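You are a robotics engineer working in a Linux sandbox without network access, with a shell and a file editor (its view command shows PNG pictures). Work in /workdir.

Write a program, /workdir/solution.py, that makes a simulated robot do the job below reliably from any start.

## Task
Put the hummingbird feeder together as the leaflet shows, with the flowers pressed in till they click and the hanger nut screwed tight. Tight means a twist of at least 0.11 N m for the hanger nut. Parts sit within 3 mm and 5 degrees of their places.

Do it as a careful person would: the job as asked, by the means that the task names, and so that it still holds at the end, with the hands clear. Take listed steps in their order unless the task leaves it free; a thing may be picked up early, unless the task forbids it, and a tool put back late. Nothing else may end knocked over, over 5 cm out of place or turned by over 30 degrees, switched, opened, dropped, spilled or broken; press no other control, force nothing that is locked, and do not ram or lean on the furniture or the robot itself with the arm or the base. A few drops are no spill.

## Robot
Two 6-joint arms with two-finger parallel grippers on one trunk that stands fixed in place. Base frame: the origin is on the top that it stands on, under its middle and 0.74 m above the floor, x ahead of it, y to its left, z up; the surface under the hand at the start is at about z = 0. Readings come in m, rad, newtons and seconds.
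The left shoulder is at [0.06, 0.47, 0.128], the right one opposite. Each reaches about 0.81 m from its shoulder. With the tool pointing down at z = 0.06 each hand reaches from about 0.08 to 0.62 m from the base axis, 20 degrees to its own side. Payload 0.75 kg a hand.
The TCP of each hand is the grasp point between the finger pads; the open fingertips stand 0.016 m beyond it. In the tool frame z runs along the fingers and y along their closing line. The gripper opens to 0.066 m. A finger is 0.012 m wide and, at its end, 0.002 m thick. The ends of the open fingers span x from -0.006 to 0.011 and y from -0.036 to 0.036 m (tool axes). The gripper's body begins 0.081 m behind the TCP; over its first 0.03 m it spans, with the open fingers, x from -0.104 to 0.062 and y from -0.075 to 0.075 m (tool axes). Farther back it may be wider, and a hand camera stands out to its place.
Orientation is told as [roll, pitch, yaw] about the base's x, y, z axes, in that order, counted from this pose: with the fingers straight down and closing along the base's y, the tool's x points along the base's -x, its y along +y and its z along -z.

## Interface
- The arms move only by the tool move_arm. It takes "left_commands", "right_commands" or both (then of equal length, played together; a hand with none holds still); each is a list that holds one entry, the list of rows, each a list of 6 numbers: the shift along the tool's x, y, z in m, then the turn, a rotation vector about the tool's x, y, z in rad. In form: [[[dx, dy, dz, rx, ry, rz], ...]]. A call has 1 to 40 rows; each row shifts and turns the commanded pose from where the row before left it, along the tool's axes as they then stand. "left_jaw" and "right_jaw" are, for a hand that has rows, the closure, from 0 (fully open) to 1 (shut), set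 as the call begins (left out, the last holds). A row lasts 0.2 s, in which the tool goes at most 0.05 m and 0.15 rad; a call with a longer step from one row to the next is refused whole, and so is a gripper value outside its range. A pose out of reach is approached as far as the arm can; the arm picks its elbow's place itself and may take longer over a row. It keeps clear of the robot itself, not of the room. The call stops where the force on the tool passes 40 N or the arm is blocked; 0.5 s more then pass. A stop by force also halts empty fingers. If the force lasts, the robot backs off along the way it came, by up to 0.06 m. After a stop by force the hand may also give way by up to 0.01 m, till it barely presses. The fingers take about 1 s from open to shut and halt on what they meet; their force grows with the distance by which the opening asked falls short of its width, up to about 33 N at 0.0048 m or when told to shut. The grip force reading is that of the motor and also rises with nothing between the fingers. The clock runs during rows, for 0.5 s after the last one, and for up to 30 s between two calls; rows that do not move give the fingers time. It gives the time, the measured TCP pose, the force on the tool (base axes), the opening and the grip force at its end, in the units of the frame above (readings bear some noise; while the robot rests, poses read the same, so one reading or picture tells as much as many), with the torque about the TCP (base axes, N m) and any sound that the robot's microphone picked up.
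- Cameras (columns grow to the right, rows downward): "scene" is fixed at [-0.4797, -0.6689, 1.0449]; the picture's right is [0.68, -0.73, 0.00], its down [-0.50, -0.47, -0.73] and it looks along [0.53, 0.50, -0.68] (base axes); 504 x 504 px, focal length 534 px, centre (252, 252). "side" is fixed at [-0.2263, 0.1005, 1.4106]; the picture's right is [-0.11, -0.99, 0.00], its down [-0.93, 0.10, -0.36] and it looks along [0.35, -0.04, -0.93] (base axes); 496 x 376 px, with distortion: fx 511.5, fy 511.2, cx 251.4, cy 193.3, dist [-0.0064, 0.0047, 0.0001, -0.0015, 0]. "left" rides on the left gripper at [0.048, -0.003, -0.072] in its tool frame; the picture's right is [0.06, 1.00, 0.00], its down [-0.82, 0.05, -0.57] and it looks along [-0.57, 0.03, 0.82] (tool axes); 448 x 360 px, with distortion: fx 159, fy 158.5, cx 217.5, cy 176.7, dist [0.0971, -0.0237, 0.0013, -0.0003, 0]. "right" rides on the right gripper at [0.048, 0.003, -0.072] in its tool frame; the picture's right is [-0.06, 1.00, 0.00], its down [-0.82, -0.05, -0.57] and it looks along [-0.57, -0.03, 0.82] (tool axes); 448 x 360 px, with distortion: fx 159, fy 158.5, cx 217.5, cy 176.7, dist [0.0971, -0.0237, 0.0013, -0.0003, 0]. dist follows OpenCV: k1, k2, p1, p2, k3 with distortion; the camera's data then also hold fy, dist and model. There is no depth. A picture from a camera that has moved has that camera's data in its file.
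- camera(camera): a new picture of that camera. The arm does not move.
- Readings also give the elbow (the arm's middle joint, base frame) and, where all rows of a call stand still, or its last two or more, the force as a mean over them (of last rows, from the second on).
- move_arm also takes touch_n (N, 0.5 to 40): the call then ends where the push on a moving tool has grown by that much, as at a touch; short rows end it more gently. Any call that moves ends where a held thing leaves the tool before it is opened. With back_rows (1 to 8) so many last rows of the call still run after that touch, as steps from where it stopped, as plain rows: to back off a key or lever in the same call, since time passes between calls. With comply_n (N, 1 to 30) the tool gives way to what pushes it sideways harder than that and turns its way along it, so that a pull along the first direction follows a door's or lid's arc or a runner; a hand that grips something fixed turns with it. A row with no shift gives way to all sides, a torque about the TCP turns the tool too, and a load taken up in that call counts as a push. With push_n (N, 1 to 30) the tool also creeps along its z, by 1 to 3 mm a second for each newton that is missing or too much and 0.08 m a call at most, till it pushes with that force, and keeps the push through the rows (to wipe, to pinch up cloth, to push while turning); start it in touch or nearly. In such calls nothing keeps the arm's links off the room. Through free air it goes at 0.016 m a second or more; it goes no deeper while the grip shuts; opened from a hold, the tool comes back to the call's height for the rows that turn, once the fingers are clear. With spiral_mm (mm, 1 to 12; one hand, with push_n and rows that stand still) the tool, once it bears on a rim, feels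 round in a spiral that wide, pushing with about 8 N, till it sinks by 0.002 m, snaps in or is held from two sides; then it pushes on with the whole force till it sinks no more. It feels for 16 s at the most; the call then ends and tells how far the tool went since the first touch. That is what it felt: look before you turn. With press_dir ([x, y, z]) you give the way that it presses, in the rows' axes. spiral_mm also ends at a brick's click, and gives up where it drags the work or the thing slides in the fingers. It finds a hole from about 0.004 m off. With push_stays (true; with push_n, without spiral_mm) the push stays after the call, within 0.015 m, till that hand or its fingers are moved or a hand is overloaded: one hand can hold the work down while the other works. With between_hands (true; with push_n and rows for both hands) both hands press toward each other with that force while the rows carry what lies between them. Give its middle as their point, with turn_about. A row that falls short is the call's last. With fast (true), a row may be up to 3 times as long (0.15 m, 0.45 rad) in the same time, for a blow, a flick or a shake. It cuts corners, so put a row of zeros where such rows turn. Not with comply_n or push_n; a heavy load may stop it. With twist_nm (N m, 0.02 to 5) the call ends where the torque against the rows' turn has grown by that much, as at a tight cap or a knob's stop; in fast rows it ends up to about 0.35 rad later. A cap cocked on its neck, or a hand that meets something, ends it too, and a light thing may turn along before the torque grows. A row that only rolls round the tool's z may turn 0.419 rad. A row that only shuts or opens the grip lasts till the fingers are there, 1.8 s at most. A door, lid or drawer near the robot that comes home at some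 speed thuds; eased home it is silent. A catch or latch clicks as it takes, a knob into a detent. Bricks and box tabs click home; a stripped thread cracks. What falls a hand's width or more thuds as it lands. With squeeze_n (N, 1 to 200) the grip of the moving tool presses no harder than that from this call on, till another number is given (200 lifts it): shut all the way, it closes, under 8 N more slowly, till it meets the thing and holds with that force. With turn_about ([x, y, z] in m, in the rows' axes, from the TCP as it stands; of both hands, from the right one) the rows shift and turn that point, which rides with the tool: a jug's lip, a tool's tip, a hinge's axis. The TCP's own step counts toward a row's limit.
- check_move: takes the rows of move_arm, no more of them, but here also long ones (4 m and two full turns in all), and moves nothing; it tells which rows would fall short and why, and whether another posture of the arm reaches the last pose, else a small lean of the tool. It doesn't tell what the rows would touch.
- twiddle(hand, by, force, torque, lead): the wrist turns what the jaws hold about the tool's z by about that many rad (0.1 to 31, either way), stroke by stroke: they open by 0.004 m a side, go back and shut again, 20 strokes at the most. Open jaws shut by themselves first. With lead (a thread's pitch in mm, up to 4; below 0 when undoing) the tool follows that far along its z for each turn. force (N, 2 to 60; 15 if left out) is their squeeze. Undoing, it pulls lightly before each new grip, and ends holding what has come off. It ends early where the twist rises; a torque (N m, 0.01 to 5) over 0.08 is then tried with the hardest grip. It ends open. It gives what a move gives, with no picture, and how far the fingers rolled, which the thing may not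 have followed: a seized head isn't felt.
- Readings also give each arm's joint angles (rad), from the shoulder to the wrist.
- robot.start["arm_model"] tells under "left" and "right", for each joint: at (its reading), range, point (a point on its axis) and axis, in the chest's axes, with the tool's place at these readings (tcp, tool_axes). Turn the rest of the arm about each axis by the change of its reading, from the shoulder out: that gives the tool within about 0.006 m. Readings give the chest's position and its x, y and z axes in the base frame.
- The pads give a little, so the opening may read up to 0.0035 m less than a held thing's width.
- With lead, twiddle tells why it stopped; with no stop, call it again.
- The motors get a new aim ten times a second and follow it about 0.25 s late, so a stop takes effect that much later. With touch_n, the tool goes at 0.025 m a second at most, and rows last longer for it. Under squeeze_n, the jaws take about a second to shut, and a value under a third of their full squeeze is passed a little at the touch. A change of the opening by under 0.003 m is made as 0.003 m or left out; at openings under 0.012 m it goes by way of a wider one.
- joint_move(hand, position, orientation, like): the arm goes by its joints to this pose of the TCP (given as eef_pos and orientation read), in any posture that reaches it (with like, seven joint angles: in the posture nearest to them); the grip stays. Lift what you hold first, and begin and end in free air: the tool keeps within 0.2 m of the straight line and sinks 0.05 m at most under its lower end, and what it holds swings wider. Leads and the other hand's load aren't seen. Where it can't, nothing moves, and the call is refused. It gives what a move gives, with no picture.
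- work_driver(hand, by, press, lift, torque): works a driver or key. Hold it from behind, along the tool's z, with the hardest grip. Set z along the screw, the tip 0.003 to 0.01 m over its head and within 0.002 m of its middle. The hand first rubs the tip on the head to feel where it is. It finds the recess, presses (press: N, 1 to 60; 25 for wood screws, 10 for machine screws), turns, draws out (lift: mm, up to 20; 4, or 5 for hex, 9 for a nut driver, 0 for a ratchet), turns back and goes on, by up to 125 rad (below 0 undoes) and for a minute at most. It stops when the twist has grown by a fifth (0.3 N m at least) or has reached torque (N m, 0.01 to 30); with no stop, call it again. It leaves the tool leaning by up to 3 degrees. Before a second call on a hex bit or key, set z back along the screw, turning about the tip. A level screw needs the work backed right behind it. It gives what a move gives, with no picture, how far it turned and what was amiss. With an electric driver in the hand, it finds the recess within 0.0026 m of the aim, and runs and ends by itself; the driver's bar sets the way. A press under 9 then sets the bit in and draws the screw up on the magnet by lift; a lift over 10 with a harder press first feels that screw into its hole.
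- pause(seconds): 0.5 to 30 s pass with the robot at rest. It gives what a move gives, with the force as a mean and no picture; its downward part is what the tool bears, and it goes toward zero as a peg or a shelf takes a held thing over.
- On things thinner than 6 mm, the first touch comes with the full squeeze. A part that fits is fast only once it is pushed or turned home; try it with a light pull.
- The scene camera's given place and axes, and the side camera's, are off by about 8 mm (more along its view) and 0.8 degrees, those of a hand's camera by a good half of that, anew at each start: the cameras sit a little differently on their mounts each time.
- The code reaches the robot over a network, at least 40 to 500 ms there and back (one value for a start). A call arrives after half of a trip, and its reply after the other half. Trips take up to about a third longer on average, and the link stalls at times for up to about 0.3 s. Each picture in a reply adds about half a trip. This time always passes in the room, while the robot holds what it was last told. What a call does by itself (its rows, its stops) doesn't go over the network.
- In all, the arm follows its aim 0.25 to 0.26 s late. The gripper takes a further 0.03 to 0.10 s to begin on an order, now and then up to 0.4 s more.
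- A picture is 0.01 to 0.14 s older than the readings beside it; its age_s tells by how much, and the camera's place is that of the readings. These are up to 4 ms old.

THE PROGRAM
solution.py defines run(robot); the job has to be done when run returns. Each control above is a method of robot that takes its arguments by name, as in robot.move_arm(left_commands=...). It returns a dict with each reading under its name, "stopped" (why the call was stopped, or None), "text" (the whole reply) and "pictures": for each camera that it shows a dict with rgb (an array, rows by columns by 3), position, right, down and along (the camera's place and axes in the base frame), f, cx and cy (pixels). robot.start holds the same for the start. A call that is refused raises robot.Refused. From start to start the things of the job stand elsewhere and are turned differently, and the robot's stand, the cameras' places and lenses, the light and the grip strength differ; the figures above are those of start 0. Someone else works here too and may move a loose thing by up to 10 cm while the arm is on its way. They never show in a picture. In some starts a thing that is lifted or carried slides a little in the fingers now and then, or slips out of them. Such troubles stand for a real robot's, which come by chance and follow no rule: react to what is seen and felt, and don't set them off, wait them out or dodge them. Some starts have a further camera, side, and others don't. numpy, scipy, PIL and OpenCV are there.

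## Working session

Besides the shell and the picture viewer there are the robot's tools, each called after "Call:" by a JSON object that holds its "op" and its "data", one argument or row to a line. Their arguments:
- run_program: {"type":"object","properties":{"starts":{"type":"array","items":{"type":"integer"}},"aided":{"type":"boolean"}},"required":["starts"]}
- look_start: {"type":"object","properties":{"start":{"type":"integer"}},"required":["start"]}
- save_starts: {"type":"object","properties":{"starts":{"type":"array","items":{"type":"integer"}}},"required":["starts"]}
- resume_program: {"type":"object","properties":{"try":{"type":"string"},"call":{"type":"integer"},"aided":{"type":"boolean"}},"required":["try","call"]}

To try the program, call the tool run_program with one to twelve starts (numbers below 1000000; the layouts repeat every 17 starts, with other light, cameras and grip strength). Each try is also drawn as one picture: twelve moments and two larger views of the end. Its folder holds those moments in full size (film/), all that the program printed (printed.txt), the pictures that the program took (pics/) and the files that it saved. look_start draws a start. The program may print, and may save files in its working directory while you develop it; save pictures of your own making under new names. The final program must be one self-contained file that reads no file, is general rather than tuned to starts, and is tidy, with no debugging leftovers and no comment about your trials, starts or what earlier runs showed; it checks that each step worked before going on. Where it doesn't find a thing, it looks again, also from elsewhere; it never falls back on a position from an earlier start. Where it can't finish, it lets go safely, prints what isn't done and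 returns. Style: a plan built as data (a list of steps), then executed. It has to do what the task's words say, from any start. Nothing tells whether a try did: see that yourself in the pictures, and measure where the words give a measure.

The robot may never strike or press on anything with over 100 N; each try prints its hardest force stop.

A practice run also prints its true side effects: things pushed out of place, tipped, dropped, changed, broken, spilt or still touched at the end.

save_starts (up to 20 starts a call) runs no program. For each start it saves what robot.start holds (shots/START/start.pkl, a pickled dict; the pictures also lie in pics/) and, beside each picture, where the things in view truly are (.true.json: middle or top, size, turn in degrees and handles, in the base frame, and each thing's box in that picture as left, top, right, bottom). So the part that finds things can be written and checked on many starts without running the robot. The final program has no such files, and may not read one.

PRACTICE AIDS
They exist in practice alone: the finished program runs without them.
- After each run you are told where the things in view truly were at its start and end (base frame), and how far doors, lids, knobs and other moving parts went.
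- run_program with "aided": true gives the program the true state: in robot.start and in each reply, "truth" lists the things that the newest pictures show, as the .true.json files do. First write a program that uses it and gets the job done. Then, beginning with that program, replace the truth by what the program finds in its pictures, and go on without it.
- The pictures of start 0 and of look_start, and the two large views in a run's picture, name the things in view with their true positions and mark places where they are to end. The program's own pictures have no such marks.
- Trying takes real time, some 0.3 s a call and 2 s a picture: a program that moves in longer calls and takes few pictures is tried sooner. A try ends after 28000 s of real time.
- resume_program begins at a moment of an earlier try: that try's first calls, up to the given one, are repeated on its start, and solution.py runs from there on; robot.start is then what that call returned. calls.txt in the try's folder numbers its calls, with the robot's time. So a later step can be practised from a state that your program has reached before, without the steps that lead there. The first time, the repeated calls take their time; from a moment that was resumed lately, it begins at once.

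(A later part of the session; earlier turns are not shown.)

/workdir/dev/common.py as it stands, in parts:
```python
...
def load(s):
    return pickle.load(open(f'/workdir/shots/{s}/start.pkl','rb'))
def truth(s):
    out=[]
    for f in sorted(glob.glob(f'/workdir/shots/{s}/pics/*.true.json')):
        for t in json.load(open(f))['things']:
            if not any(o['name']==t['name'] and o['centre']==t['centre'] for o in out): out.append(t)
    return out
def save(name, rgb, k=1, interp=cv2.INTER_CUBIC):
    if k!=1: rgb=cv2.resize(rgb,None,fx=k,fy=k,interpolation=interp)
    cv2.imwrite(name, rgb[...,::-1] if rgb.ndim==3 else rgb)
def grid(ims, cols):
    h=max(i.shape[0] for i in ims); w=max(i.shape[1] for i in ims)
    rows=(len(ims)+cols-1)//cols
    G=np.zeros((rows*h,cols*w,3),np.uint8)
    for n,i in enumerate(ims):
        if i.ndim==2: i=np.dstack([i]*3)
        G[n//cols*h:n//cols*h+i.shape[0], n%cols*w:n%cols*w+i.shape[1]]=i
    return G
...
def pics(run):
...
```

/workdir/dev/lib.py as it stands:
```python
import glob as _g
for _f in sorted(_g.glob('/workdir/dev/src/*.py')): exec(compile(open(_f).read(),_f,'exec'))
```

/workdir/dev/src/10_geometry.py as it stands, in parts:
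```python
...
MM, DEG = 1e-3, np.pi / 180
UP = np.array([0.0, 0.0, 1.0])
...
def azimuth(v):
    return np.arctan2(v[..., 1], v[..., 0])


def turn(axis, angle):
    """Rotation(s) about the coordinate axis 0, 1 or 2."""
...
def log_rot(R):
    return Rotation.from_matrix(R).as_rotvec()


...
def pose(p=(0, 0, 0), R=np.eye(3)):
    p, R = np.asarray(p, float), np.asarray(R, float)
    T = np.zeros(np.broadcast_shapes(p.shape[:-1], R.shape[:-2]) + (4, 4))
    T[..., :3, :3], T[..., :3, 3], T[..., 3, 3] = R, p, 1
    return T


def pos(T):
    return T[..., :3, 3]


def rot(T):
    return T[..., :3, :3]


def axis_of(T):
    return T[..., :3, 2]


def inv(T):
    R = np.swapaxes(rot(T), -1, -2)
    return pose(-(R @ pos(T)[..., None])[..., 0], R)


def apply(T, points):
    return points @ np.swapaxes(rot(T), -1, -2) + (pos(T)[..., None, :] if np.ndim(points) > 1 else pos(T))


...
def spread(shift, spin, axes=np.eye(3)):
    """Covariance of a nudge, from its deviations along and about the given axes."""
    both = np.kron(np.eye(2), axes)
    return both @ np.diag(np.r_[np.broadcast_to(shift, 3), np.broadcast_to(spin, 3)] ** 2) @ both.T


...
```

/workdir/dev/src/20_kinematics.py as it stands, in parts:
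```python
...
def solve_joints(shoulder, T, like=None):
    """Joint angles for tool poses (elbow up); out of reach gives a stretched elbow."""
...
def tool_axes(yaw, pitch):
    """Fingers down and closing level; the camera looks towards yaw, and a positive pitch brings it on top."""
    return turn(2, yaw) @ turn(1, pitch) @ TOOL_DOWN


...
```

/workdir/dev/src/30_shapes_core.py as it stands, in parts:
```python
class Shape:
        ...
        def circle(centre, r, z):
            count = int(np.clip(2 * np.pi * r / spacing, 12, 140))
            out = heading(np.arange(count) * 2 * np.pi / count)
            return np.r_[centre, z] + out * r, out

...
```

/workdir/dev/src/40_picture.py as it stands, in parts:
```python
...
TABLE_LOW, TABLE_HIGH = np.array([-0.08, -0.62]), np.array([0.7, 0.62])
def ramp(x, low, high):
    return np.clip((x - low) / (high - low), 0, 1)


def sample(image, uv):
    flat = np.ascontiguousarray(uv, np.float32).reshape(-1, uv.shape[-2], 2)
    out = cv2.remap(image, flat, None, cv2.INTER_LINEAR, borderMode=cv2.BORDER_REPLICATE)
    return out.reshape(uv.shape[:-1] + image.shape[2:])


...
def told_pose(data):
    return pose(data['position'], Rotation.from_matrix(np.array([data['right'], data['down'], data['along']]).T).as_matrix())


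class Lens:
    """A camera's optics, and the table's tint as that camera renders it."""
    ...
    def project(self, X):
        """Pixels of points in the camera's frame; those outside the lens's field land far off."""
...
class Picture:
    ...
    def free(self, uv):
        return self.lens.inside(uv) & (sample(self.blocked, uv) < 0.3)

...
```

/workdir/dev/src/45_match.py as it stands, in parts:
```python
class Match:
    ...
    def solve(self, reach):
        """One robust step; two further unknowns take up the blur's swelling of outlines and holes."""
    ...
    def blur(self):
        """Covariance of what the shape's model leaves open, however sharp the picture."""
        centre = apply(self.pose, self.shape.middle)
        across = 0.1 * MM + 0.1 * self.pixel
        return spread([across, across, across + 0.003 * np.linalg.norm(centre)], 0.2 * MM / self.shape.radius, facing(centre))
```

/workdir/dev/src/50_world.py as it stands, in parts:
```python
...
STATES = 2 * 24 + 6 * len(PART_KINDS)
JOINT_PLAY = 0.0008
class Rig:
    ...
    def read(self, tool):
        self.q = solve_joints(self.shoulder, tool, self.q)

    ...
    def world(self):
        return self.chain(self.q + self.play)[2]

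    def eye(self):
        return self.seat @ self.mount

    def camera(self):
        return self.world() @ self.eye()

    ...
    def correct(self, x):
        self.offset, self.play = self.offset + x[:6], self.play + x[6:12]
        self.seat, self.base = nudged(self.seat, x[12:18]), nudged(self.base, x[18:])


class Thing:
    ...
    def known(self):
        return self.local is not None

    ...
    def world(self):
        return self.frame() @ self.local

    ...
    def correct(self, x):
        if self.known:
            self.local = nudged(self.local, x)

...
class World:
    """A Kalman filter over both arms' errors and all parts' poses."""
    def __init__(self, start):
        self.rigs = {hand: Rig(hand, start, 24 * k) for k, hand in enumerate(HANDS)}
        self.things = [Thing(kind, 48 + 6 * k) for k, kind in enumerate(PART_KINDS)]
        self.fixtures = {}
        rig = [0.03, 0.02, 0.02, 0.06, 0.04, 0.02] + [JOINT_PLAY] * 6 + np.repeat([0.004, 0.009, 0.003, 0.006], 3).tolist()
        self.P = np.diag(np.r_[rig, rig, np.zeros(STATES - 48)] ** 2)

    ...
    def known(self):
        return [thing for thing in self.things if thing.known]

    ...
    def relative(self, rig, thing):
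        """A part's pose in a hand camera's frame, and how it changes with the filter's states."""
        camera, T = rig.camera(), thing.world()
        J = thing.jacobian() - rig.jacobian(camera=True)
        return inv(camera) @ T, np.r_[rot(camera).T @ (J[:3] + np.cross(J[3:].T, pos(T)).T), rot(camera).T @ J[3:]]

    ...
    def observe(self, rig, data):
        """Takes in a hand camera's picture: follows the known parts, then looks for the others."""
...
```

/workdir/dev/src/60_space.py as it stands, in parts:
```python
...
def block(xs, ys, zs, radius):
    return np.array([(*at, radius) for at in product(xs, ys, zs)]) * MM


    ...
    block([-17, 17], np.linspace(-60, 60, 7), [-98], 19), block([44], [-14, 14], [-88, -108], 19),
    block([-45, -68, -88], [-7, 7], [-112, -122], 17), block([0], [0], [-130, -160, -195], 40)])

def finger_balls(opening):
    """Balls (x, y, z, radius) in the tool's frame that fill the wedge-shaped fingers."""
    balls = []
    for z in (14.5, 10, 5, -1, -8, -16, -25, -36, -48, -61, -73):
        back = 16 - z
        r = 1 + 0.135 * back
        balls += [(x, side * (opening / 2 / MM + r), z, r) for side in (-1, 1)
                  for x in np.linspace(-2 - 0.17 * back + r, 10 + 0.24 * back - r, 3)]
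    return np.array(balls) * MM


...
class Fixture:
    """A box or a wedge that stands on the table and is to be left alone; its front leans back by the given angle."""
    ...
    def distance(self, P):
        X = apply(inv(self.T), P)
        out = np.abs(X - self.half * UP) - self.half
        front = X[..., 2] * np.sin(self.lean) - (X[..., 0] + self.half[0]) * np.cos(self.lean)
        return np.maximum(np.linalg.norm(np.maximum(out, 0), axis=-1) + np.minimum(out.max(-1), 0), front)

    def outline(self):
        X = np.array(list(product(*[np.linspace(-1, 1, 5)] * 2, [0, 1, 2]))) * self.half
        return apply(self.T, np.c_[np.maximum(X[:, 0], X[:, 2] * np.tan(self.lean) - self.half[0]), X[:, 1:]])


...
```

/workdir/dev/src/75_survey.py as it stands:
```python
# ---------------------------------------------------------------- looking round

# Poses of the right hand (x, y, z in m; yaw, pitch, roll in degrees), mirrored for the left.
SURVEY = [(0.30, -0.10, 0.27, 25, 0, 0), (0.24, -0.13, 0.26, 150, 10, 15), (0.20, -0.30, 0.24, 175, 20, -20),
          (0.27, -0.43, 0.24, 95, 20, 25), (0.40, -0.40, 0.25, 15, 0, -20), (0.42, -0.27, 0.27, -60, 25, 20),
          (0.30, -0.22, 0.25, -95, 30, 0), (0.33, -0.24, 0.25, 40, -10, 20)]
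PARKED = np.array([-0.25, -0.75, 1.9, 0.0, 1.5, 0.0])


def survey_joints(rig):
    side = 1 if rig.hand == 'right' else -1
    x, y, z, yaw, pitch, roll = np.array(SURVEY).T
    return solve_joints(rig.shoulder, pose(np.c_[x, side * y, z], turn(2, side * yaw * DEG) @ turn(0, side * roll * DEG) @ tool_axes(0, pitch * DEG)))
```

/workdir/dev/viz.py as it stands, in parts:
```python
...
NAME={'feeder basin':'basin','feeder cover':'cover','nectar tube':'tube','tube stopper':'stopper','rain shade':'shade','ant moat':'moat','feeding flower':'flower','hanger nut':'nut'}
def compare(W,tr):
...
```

View /workdir/dev/g1.png

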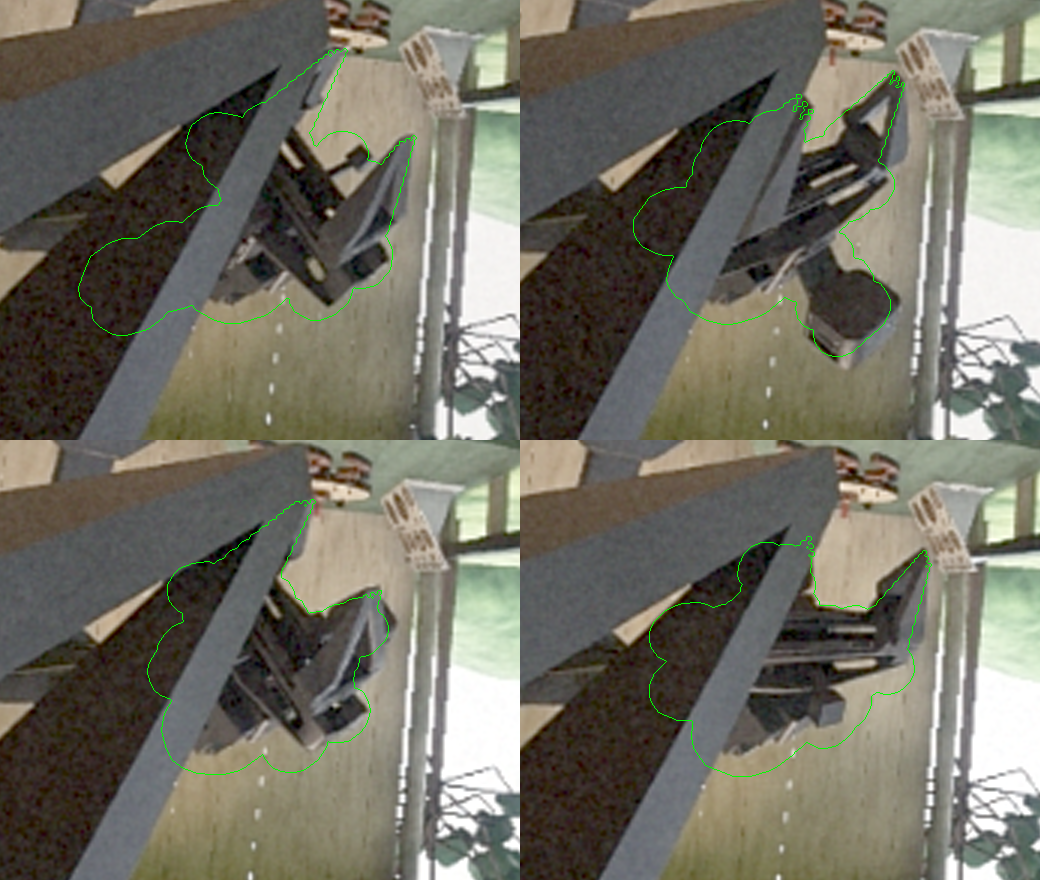

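```bash
cd /workdir/dev; python3 - <<'EOF'
import re
s=open('src/60_space.py').read()
s=s.replace("block([-45, -68, -88], [-7, 7], [-112, -122], 17)","block([-45, -68, -88], [-8, 8], [-110, -125], 19)")
s=s.replace("r = 1 + 0.135 * back","r = 1 + 0.17 * back")
open('src/60_space.py','w').write(s)
EOF
cat > t7.py <<'EOF'
from common import *
import time
exec(open('lib.py').read()); exec(open('viz.py').read())
ims=[]
for s in (0,1,6,11):
    W=World(load(s)); P=[p for p in pics('006_start%d'%s) if p[0]<80]
    for rep in range(2):
        t0=time.time()
        seen=[]
        for n,h,d in P:
            pic=W.observe(W.rigs[h],d); seen.append((h,d,pic))
        print(s,rep,round(time.time()-t0,1),compare(W,truth(s)))
    for z in (0.022,0.0):
        X=np.dstack(np.meshgrid(np.arange(-0.08,0.8,0.003),np.arange(-0.62,0.62,0.003),[z],indexing='ij')).reshape(294,-1,3) if 0 else np.stack(np.meshgrid(np.arange(-0.08,0.8,0.003),np.arange(-0.62,0.62,0.003),[z],indexing='ij'),-1)[:,:,0]
        acc=np.zeros(X.shape[:2]+(3,)); w=np.zeros(X.shape[:2]); 
        for h,d,pic in seen:
            rig=W.rigs[h]; rig.read(told_pose(d)@inv(rig.mount))
            C=apply(inv(rig.camera()),X); uv=rig.lens.project(C)
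            ww=pic.free(uv)/np.linalg.norm(C,axis=-1)**2
            acc+=ww[...,None]*np.dstack([sample(ramp(pic.pale,-0.1,0.4).astype(np.float32),uv),sample(ramp(pic.light,-0.6,0.6).astype(np.float32),uv),0*ww]); w+=ww
        M=acc/(w[...,None]+1e-6)
        ims.append(np.uint8(255*M[::-1,::-1,0]))
        if z==0: ims.append(np.uint8(255*M[::-1,::-1,1]))
save('g1.png',grid(ims,3))
EOF
time python3 t7.py
```

```text
0 0 6.7 basin [1.9 2.8 0.3] tilt 0/0 n16; cover [ 1.2  2.6 -0.5] tilt 0/0 n10; shade [ 3.3  3.1 -1. ] tilt 0/0 n7; stopper [-0.2  2.  -0.5] tilt 0/0 n4; moat [-8.6  4.5 10.9] tilt 90/0 n1; tube [ 1.3  4.7 -0.4] tilt 0/0 n1; nut [ 4.2  1.7 -0.5] tilt 91/90 n4; flower [ 3.7  2.7 -0.8] tilt 1/0 n7; flower [ 4.3  2.3 -0.8] tilt 0/0 n3; flower [ 1.6  3.1 -0.8] tilt 0/0 n1 MISS; flower [ 3.1  1.9 -0.7] tilt 1/0 n4; flower [ 3.1  1.7 -0.7] tilt 0/0 n4
0 1 2.8 basin [1.8 2.7 0.1] tilt 0/0 n32; cover [ 1.3  2.6 -0.6] tilt 0/0 n20; shade [ 3.2  2.9 -0.9] tilt 0/0 n15; stopper [ 0.2  2.2 -0.5] tilt 0/0 n9; moat [2.7 1.9 0. ] tilt 0/0 n3; tube [ 0.3  1.6 -0.2] tilt 0/0 n9; nut [ 4.1  1.5 -0.3] tilt 91/90 n7; flower [ 3.8  2.5 -0.7] tilt 1/0 n14; flower [ 4.4  2.  -0.8] tilt 1/0 n6; flower [ 2.   2.9 -0.8] tilt 0/0 n3; flower [ 3.1  1.6 -0.7] tilt 1/0 n8; flower [ 3.2  1.4 -0.7] tilt 0/0 n8
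1 0 8.0 basin [7.7 1.8 0.3] tilt 0/0 n15; cover [ 5.8  1.6 -0.7] tilt 0/0 n15; shade [10.5  1.7 -0.9] tilt 0/0 n7; stopper [ 4.5  0.8 -0.5] tilt 0/0 n7; moat [10.1 -0.1 -2.2] tilt 172/0 n4; tube [ 5.4  0.6 -0.3] tilt 0/0 n9; nut [16.1  8.8 -0.9] tilt 93/90 n2; flower [ 9.7 -0.   0.4] tilt 179/180 n6; flower [ 7.  -0.2 -0.8] tilt 0/0 n4; flower [11.4  0.3 -0.8] tilt 0/0 n2; flower [ 16.  -10.4  -0.8] tilt 178/0 n1
1 1 5.0 basin [7.6 2.  0.2] tilt 0/0 n30; cover [ 5.8  1.7 -0.8] tilt 0/0 n30; shade [10.4  1.9 -0.9] tilt 0/0 n14; stopper [ 4.4  0.9 -0.4] tilt 0/0 n14; moat [10.5 -0.4 -3.3] tilt 172/0 n8; tube [ 5.3  0.7 -0.2] tilt 0/0 n18; nut [15.8  8.6 -0.9] tilt 94/90 n4; flower [9.7 0.1 0.9] tilt 179/180 n12; flower [ 7.1 -0.1 -0.8] tilt 0/0 n8; flower [11.6  0.5 -0.8] tilt 1/0 n4; flower [15.5 -9.1  0.2] tilt 174/0 n4
6 0 6.9 basin [0.4 1.7 0.2] tilt 0/0 n15; cover [-0.1  0.4 -0.6] tilt 0/0 n9; shade [ 0.3  0.3 -0.9] tilt 0/0 n9; stopper [-4.6  5.9  0.3] tilt 171/0 n3; moat [0.3 0.4 0. ] tilt 0/0 n6; tube [-1.2  0.7 -0.3] tilt 0/0 n5; nut [-0.4  1.8 -0. ] tilt 90/90 n1; flower [-0.   0.4 -0.8] tilt 0/0 n5; flower [-0.1  0.8 -0.7] tilt 1/0 n5; flower [-0.1  0.4 -0.8] tilt 0/0 n4; flower [-0.1  0.8 -0.8] tilt 0/0 n2; flower [-0.6  1.  -0.8] tilt 0/0 n2
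6 1 3.0 basin [0.5 1.9 0.1] tilt 0/0 n30; cover [-0.1  0.6 -0.6] tilt 0/0 n20; shade [ 0.5  0.4 -0.8] tilt 0/0 n19; stopper [-3.9  4.7  4. ] tilt 168/0 n7; moat [ 0.6  0.6 -0. ] tilt 0/0 n12; tube [-1.1  0.8 -0.3] tilt 0/0 n10; nut [0.  1.6 0.1] tilt 90/90 n2; flower [ 0.3  0.4 -0.8] tilt 1/0 n10; flower [ 0.1  0.9 -0.7] tilt 1/0 n10; flower [ 0.2  0.5 -0.8] tilt 0/0 n8; flower [ 0.2  0.7 -0.8] tilt 1/0 n4; flower [-0.4  0.8 -0.8] tilt 0/0 n5
11 0 7.7 basin [ 6.4 -8.8  0.1] tilt 0/0 n15; cover [10.9 -3.3 -0.6] tilt 0/0 n7; shade [  0.1 -15.3  -1. ] tilt 0/0 n8; stopper [16.6 -5.7  0.1] tilt 0/0 n6; moat [-1.8 -9.7 -0. ] tilt 0/0 n8; tube [13.8 -7.7 -0.4] tilt 0/0 n2; nut [-0.7 -2.6  0.4] tilt 89/90 n2; flower [ 7.  -5.9 -0.8] tilt 0/0 n6; flower [ 1.3 -9.2 -0.7] tilt 1/0 n8; flower [ 1.2 -5.1 -0.7] tilt 0/0 n5; flower [-5.1 -9.2 -0.8] tilt 0/0 n3; flower [ 1.3 -5.9  3.4] tilt 84/59 n3
11 1 2.8 basin [ 6.  -8.3 -0.1] tilt 0/0 n30; cover [10.4 -3.  -0.7] tilt 0/0 n14; shade [ -0.3 -14.4  -0.9] tilt 0/0 n16; stopper [15.3 -6.  -0.2] tilt 0/0 n12; moat [-2.1 -9.1 -0.1] tilt 0/0 n16; tube [11.9 -8.2 -0.3] tilt 0/0 n10; nut [-0.4 -2.2  0.6] tilt 88/90 n4; flower [ 6.5 -5.4 -0.7] tilt 0/0 n12; flower [ 1.  -8.7 -0.6] tilt 1/0 n16; flower [ 1.  -4.7 -0.6] tilt 0/0 n11; flower [-5.3 -8.5 -0.8] tilt 1/0 n6; flower [ 1.2 -5.4  3.4] tilt 82/59 n7
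real	0m46.747s
user	0m44.526s
sys	0m0.829s
```

View /workdir/dev/g1.png

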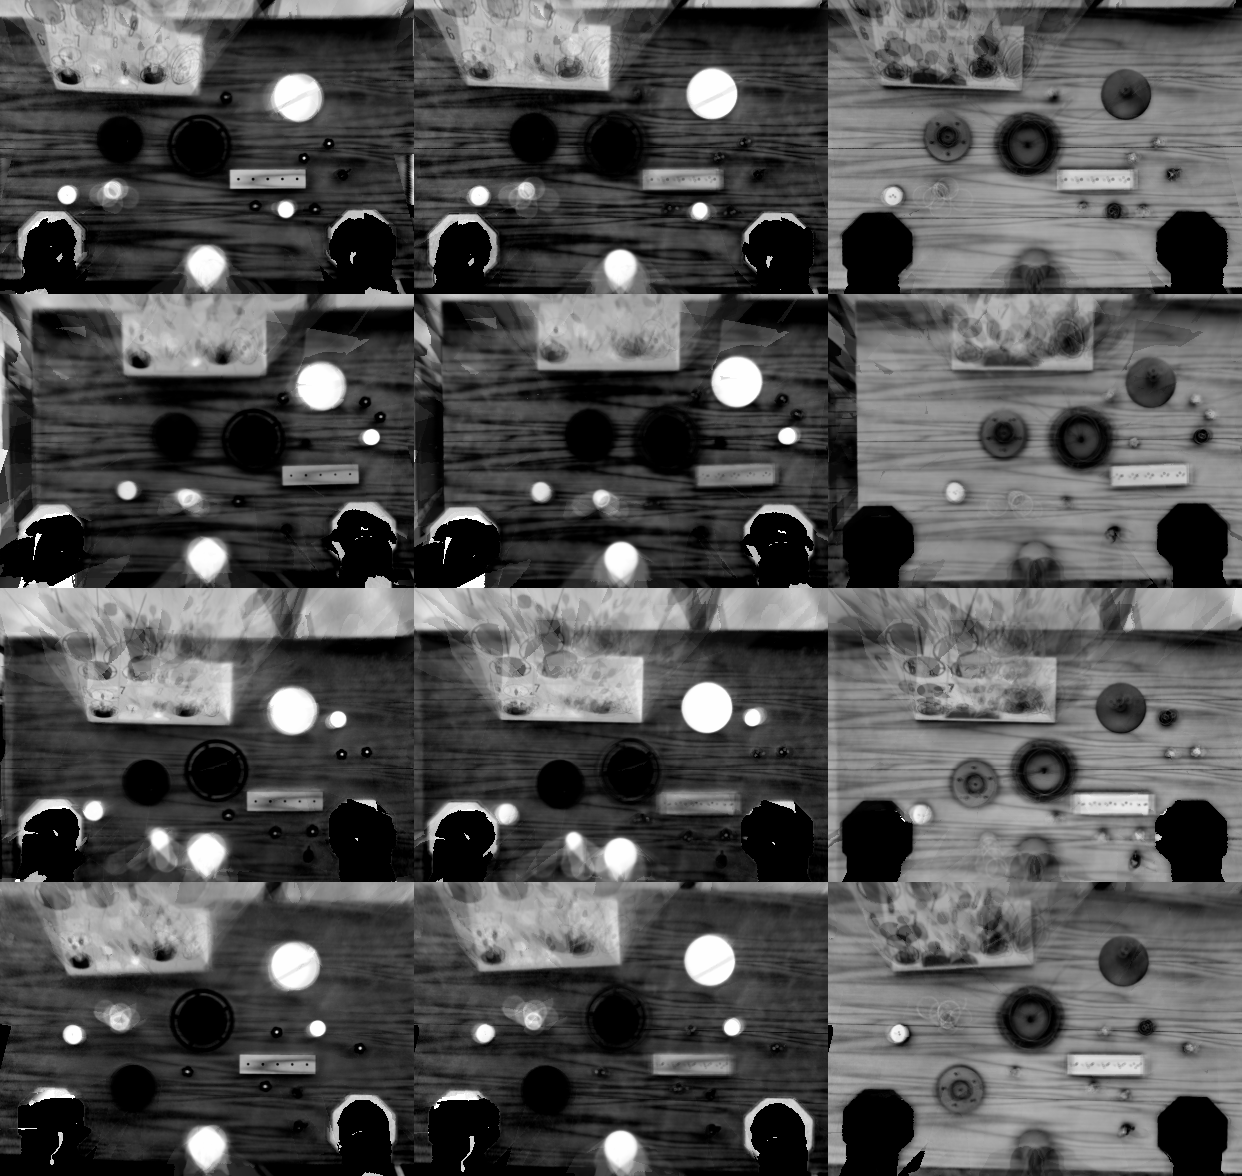

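```bash
cd /workdir/dev; cat > t8.py <<'EOF'
from common import *
import time
exec(open('lib.py').read()); exec(open('viz.py').read())
for s in (0,1,6,11):
    W=World(load(s)); P=[p for p in pics('006_start%d'%s) if p[0]<80]
    P0=W.P[:48,:48].copy()
    for n,h,d in P: W.observe(W.rigs[h],d)
    for rig in W.rigs.values():
        i=rig.index[18:21]; P0[i,i]=0.02**2; i=rig.index[21:23]; P0[i,i]=0.02**2;  i=rig.index[23]; P0[i,i]=1e-10
    W.discover=lambda *a:None
    # keep matches, re-solve in batch with truth pinned
    obs=[]
    for n,h,d in P:
        rig=W.rigs[h]; W.observe(rig,d)
        for t in W.known():
            if t.match and t.kind in('basin','cover','shade','flower','moat') and t.match.support>.7 and axis_of(t.world())[2]>.99:
                m=t.match; obs.append((h,rig.q.copy(),t,m.pose,np.linalg.inv(np.linalg.inv(m.H+1e-3*np.eye(6))+m.blur()+spread(.3e-3,.001))))
    tr=truth(s)
    W0=World(load(s))
    def dev(rig):
        r0=W0.rigs[rig.hand]
        return np.r_[rig.offset,np.zeros(6),pos(rig.seat),log_rot(rot(rig.seat)),pos(rig.base)-rig.shoulder,log_rot(rot(rig.base))]
    for it in range(5):
        H=np.zeros((STATES,STATES)); g=np.zeros(STATES); chi=[]
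        H[:48,:48]=np.linalg.inv(P0); g[:48]=-H[:48,:48]@np.r_[dev(W.rigs['left']),dev(W.rigs['right'])]
        for rig in W.rigs.values(): H[rig.index[6:12],rig.index[6:12]]=1e12; rig.play=np.zeros(6)
        for t in W.things:
            H[t.index,t.index]=[1/.0004**2]*3+[1/.003**2]*2+[1]
            if t.known:
                p=apply(t.world(),UP*t.shape.height/2); o=min([o for o in tr if NAME.get(o['name'])==t.kind],key=lambda o:np.linalg.norm(p-o['centre']))
                g[t.index[:3]]=np.r_[(np.array(o['centre'])-p)[:2],-pos(t.world())[2]]/.0004**2; g[t.index[3:5]]=np.cross(axis_of(t.world()),UP)[:2]/.003**2
        for h,q,t,Tm,Hm in obs:
            rig=W.rigs[h]; rig.q=q; G,J=W.relative(rig,t); r=np.r_[pos(Tm)-pos(G),log_rot(rot(Tm)@rot(G).T)]
            c=r@Hm@r; chi.append(c); w=1/(1+c/20) if it else 1; H+=w*J.T@Hm@J; g+=w*J.T@Hm@r
        x=np.linalg.solve(H,g)
        for item in list(W.rigs.values())+W.things: item.correct(x[item.index])
    sd=np.sqrt(np.diag(np.linalg.inv(H)))
    print(s,'chi median',np.median(chi),len(chi), 'chest',load(s)['chest position'],load(s)['chest axes'])
    for rig in W.rigs.values():
        d=dev(rig)*1e3; print('  ',rig.hand,rig.shoulder,'off',d[:6].round(),'seat',d[12:18].round(1),'base',d[18:].round(1))
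    print('   sd',(sd[:24]*1e3).round(1))
EOF
time python3 t8.py
```

```text
0 chi median 0.7002662508917806 51 chest [-0.0001, 0.0002, 0.1279] [[1.0, 0.0004, 0.0], [-0.0004, 1.0, 0.0], [0.0, 0.0, 1.0]]
   left [0.06  0.47  0.128] off [ 24.   3.  -2. -71.  11. -12.] seat [-4.   1.7  3.3  2.7  2.3 -2.3] base [ 0.1  2.3  1.8 -3.1 -3.6  0. ]
   right [ 0.06  -0.47   0.128] off [-30.  -7.   0.  95. -23.   1.] seat [-2.5 -1.8 -0.3  7.1  3.5  0.1] base [-5.1 -5.3  0.5  6.3  2.2  0. ]
   sd [1.7 4.7 2.9 1.1 2.  8.3 0.  0.  0.  0.  0.  0.  0.3 0.4 0.5 1.1 1.1 8.2 0.9 0.7 1.2 3.1 2.9 0. ]
1 chi median 0.6201755420985948 34 chest [0.0002, -0.0002, 0.1281] [[1.0, 0.0, 0.0], [0.0, 1.0, 0.0], [0.0, 0.0, 1.0]]
   left [0.06  0.47  0.128] off [  7.   1.  -8. -26.  -0.  37.] seat [ 8.1 -1.5 -3.3  0.4 -6.7  7.5] base [-3.8  2.6 -0.8  0.3 -6.8  0. ]
   right [ 0.06  -0.47   0.128] off [-11.   0.  -1.  32. -45.  58.] seat [ 3.8  3.5 -9.5 -1.  -2.7 11.8] base [-9.  -1.2 -0.4  6.2 -4.3 -0. ]
   sd [2.4 7.5 3.9 1.5 2.7 8.3 0.  0.  0.  0.  0.  0.  0.4 0.4 0.7 1.3 1.4 8.2 1.2 0.9 1.9 5.8 4.  0. ]
6 chi median 0.4568445039299172 57 chest [0.0001, -0.0001, 0.128] [[1.0, 0.0, 0.0], [0.0, 1.0, 0.0], [0.0, 0.0, 1.0]]
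   left [0.06  0.47  0.128] off [-2. 12. -1.  5.  2. 27.] seat [-3.8 -1.3 -3.1 -4.7 -6.7  5.5] base [ 0.3 -0.5  1.4 -4.  -6.4 -0. ]
   right [ 0.06  -0.47   0.128] off [ -3.  -8.   8.   7. -12. -56.] seat [  2.    1.2   0.4   9.5  -0.3 -11.3] base [-0.7 -1.2 -0.4  5.4  3.4  0. ]
   sd [1.6 4.2 2.6 1.2 2.1 8.3 0.  0.  0.  0.  0.  0.  0.3 0.3 0.5 1.  1.2 8.2 0.9 0.6 1.2 3.  2.5 0. ]
11 chi median 0.7179788664153651 56 chest [-0.0, -0.0001, 0.1279] [[1.0, 0.0, 0.0], [0.0, 1.0, 0.0], [0.0, 0.0, 1.0]]
   left [0.06  0.47  0.128] off [  2.  15. -15.   1. -58. -39.] seat [-2.7 -0.3  4.6 -4.6 -0.2 -8. ] base [-15.2  -0.2   0.9  -4.8  -5.   -0. ]
   right [ 0.06  -0.47   0.128] off [ 27.   1.   1. -82.  19. -13.] seat [ 3.5 -0.6  2.4  4.9 -5.6 -2.7] base [ 4.6  2.3 -1.7 -3.2 -7.3  0. ]
   sd [1.7 5.9 2.9 1.2 2.  8.3 0.  0.  0.  0.  0.  0.  0.4 0.4 0.5 1.3 1.3 8.2 0.9 0.7 1.2 3.9 3.4 0. ]
real	0m43.269s
user	0m42.294s
sys	0m0.519s
```

```bash
cd /workdir/dev; python3 - <<'EOF'
s=open('src/50_world.py').read()
s=s.replace("""        rig = [0.03, 0.02, 0.02, 0.06, 0.04, 0.02] + [JOINT_PLAY] * 6 + np.repeat([0.004, 0.009, 0.003, 0.006], 3).tolist()
""","""        rig = np.r_[[0.025, 0.015, 0.015, 0.065, 0.04, 0.04], [JOINT_PLAY] * 6, [0.0045] * 3, [0.008] * 3,
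                    [0.009, 0.004, 0.003], [0.006] * 3]
""")
open('src/50_world.py','w').write(s)
open('src/75_survey.py','w').write('''# ---------------------------------------------------------------- looking round

# Poses of the right hand (x, y, z in m; yaw, pitch, roll in degrees), mirrored for the left.
SURVEY = [(0.30, -0.10, 0.27, 25, 0, 0), (0.24, -0.13, 0.26, 150, 10, 15), (0.17, -0.27, 0.24, 185, 5, -10),
          (0.27, -0.43, 0.24, 95, 20, 25), (0.40, -0.40, 0.25, 15, 0, -20), (0.42, -0.27, 0.27, -60, 25, 20),
          (0.30, -0.22, 0.25, -95, 30, 0), (0.33, -0.24, 0.25, 40, -10, 20)]
PARKED = np.array([-0.25, -0.75, 1.9, 0.0, 1.5, 0.0])
CELL = 0.003
RACK, LEAFLET, LEAFLET_LEAN = (0.056, 0.226, 0.022), (0.193, 0.42, 0.265), 18 * DEG


def survey_joints(rig):
    side = 1 if rig.hand == 'right' else -1
    x, y, z, yaw, pitch, roll = np.array(SURVEY).T
    R = turn(2, side * yaw * DEG) @ turn(0, side * roll * DEG) @ tool_axes(0, pitch * DEG)
    return solve_joints(rig.shoulder, pose(np.c_[x, side * y, z], R))


def level_grid(low, high, step, z=0.0):
    return np.stack(np.meshgrid(*(np.arange(a, b, step) for a, b in zip(low, high)), [z], indexing='ij'), -1)[:, :, 0]


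def top_view(world, views, z):
    """The points of a level plane, and how pale they look on the whole where no part stands."""
    P = level_grid(TABLE_LOW, TABLE_HIGH, CELL, z)
    total, weights = np.zeros((2,) + P.shape[:2])
    for camera, picture in views:
        C = apply(inv(camera), P)
        uv = picture.lens.project(C)
        weight = picture.free(uv) / (C * C).sum(-1)
        total, weights = total + weight * sample(np.float32(ramp(picture.pale, 0, 0.2)), uv), weights + weight
    for place, radius in [(t.place(), t.shape.radius + 0.006) for t in world.known()] + [(np.zeros(3), 0.07)]:
        total[np.linalg.norm((P - place)[..., :2], axis=-1) < radius] = 0
    return P, np.float32(total / (weights + 1e-9))


def best_patch(P, pale, size, yaws, open_behind=False):
    """The pose at which a pale rectangle stands out best from what is round it, and how well it does."""
    offsets, found = level_grid([-0.252] * 2, [0.2535] * 2, CELL), []
    for yaw in yaws:
        X = offsets @ turn(2, yaw)
        beyond = np.abs(X[..., :2]) - np.array(size[:2]) / 2
        out = beyond.max(-1)
        inside, ring = out < 0, (out > 0.004) & (out < 0.022) & ~(open_behind & (X[..., 0] > 0))
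        sides, ends = ring & (beyond[..., 1] < 0), ring & (beyond[..., 0] < 0)
        score = cv2.filter2D(pale, -1, np.float32(inside / inside.sum() - 0.75 * sides / sides.sum() - 0.25 * ends / ends.sum()))
        found.append((score.max(), pose(P.reshape(-1, 3)[score.argmax()] * [1, 1, 0], turn(2, yaw))))
    return max(found, key=lambda item: item[0])


def find_fixtures(world, views):
    """Finds the leaflet by its foot and the rack by its top."""
    score, T = best_patch(*top_view(world, views, 0.0), (0.03, LEAFLET[1]), np.arange(-40, 41, 1.5) * DEG, open_behind=True)
    if score > 0.15:
        world.fixtures['leaflet'] = Fixture(T @ pose([LEAFLET[0] / 2 - 0.015, 0, 0]), *LEAFLET, LEAFLET_LEAN)
    P, pale = top_view(world, views, RACK[2])
    for fixture in world.fixtures.values():
        pale[fixture.distance(P) < 0.03] = 0
    score, T = best_patch(P, pale, RACK, np.arange(-90, 90, 2) * DEG)
    if score > 0.15:
        world.fixtures['rack'] = Fixture(T, *RACK)
''')
EOF
cat > t7.py <<'EOF'
from common import *
import time
exec(open('lib.py').read()); exec(open('viz.py').read())
ims=[]
for s in (0,1,6,11):
    W=World(load(s)); P=[p for p in pics('006_start%d'%s) if p[0]<80]
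    views=[]
    for n,h,d in P:
        pic=W.observe(W.rigs[h],d); views.append((W.rigs[h].camera(),pic))
    t0=time.time(); find_fixtures(W,views[2:]); print(time.time()-t0, compare(W,truth(s)))
    for k,f in W.fixtures.items(): print(k,pos(f.T),azimuth(f.T[:3,0])/DEG,[(o['centre'],o['yaw']+90) for o in truth(s) if k in o['name']])
    print(best_patch(*top_view(W, views[2:], 0.0), (0.03, LEAFLET[1]), np.arange(-40, 41, 1.5) * DEG, open_behind=True)[0],best_patch(*top_view(W, views[2:], 0.022), RACK, np.arange(-40, 41, 1.5) * DEG)[0])
    d=load(s)['pictures']['scene']; L=Lens(d); im=d['rgb'].copy()
    o=[o for o in truth(s) if 'leaf' in o['name']][0]
    for lean,c in((18,(0,255,0)),(25,(0,0,255))):
        f=Fixture(pose(np.array(o['centre'])*[1,1,0],turn(2,(o['yaw']+90)*DEG)),*LEAFLET,lean*DEG)
        for u in L.project(apply(inv(told_pose(d)),f.outline()[:15])): cv2.circle(im,tuple(np.int32(u)),1,c,-1)
    ims.append(cv2.resize(im[40:290,150:400],None,fx=2,fy=2))
save('g1.png',grid(ims,2))
EOF
time python3 t7.py
```

```text
1.7931914329528809 basin [1.9 0.4 0.2] tilt 0/0 n16; cover [ 3.1  0.1 -0.5] tilt 0/0 n10; shade [ 1.2 -0.5 -1. ] tilt 0/0 n7; stopper [ 3.   0.8 -0.5] tilt 0/0 n4; moat [-9.7  5.8 11.1] tilt 89/0 n1; tube [ 3.3  3.2 -0.4] tilt 0/0 n1; nut [ 0.9 -0.4 -0.9] tilt 92/90 n4; flower [ 1.4  0.6 -0.8] tilt 1/0 n7; flower [ 1.4 -0.3 -0.8] tilt 0/0 n3; flower [ 1.8 -0.4 -0.8] tilt 0/0 n2; flower [ 1.7  0.8 -0.7] tilt 1/0 n4; flower [ 0.4  0.7 -0.7] tilt 0/0 n4
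leaflet [0.6315 0.2396 0.    ] -1.0 [([0.628, 0.24, 0.133], -3.0)]
rack [ 0.262 -0.185  0.   ] 0.0 [([0.26, -0.185, 0.011], 0.0)]
0.8340361 0.88712335
1.7727291584014893 basin [8.8 4.1 0.3] tilt 0/0 n15; cover [ 5.2  4.  -0.7] tilt 0/0 n15; shade [13.2  5.3 -1. ] tilt 0/0 n7; stopper [ 2.8  1.9 -0.5] tilt 0/0 n7; moat [13.9  2.3 -2.1] tilt 173/0 n4; tube [ 5.   1.6 -0.3] tilt 0/0 n9; nut [18.   9.  -0.8] tilt 93/90 n2; flower [12.1  2.1  0.4] tilt 179/180 n6; flower [ 7.9  0.7 -0.8] tilt 0/0 n4; flower [15.5  3.1 -0.8] tilt 0/0 n2; flower [19.8 -7.3 -0.8] tilt 178/0 n1
leaflet [0.6705 0.0377 0.    ] 0.5 [([0.657, 0.032, 0.133], -1.0)]
rack [ 0.262 -0.341  0.   ] 2.0 [([0.248, -0.341, 0.011], 1.0)]
0.84032094 0.7071878
1.704014539718628 basin [0.4 1.6 0.2] tilt 0/0 n15; cover [ 0.2  0.3 -0.6] tilt 0/0 n9; shade [-0.3 -0.3 -0.9] tilt 0/0 n9; stopper [-4.6  6.3  0.4] tilt 171/0 n3; moat [-0.2 -0.2  0. ] tilt 0/0 n5; tube [-0.9  1.  -0.3] tilt 0/0 n5; nut [-1.1  1.9  0. ] tilt 90/90 n1; flower [-0.5 -0.2 -0.8] tilt 0/0 n5; flower [-0.3  0.9 -0.7] tilt 1/0 n5; flower [-0.6 -0.3 -0.8] tilt 0/0 n4; flower [-0.8  0.7 -0.8] tilt 0/0 n2; flower [-1.1  1.2 -0.8] tilt 0/0 n2
leaflet [0.4965 0.1466 0.    ] -1.0 [([0.496, 0.145, 0.133], -1.0)]
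rack [ 0.163 -0.233  0.   ] 2.0 [([0.16, -0.235, 0.011], 0.0)]
0.84594584 0.58460206
1.7672593593597412 basin [  6.5 -10.1   0.1] tilt 0/0 n15; cover [11.9 -3.8 -0.6] tilt 0/0 n7; shade [ -1.  -17.4  -1. ] tilt 0/0 n8; stopper [18.2 -6.9  0.1] tilt 0/0 n6; moat [ -3.3 -10.9  -0. ] tilt 0/0 n8; tube [14.8 -9.1 -0.4] tilt 0/0 n2; nut [-1.9 -2.5  0.3] tilt 89/90 n2; flower [ 7.2 -6.5 -0.8] tilt 0/0 n6; flower [  0.3 -10.4  -0.7] tilt 1/0 n8; flower [ 0.3 -5.6 -0.7] tilt 0/0 n5; flower [ -7.2 -10.1  -0.8] tilt 0/0 n3; flower [-0.2 -6.2  3.2] tilt 85/59 n3
leaflet [0.6403 0.216  0.    ] 3.5000000000000004 [([0.624, 0.231, 0.133], 4.0)]
rack [ 0.256 -0.212  0.   ] 0.0 [([0.253, -0.206, 0.011], 1.0)]
0.8333416 0.7114043
real	0m43.263s
user	0m42.292s
sys	0m0.877s
```

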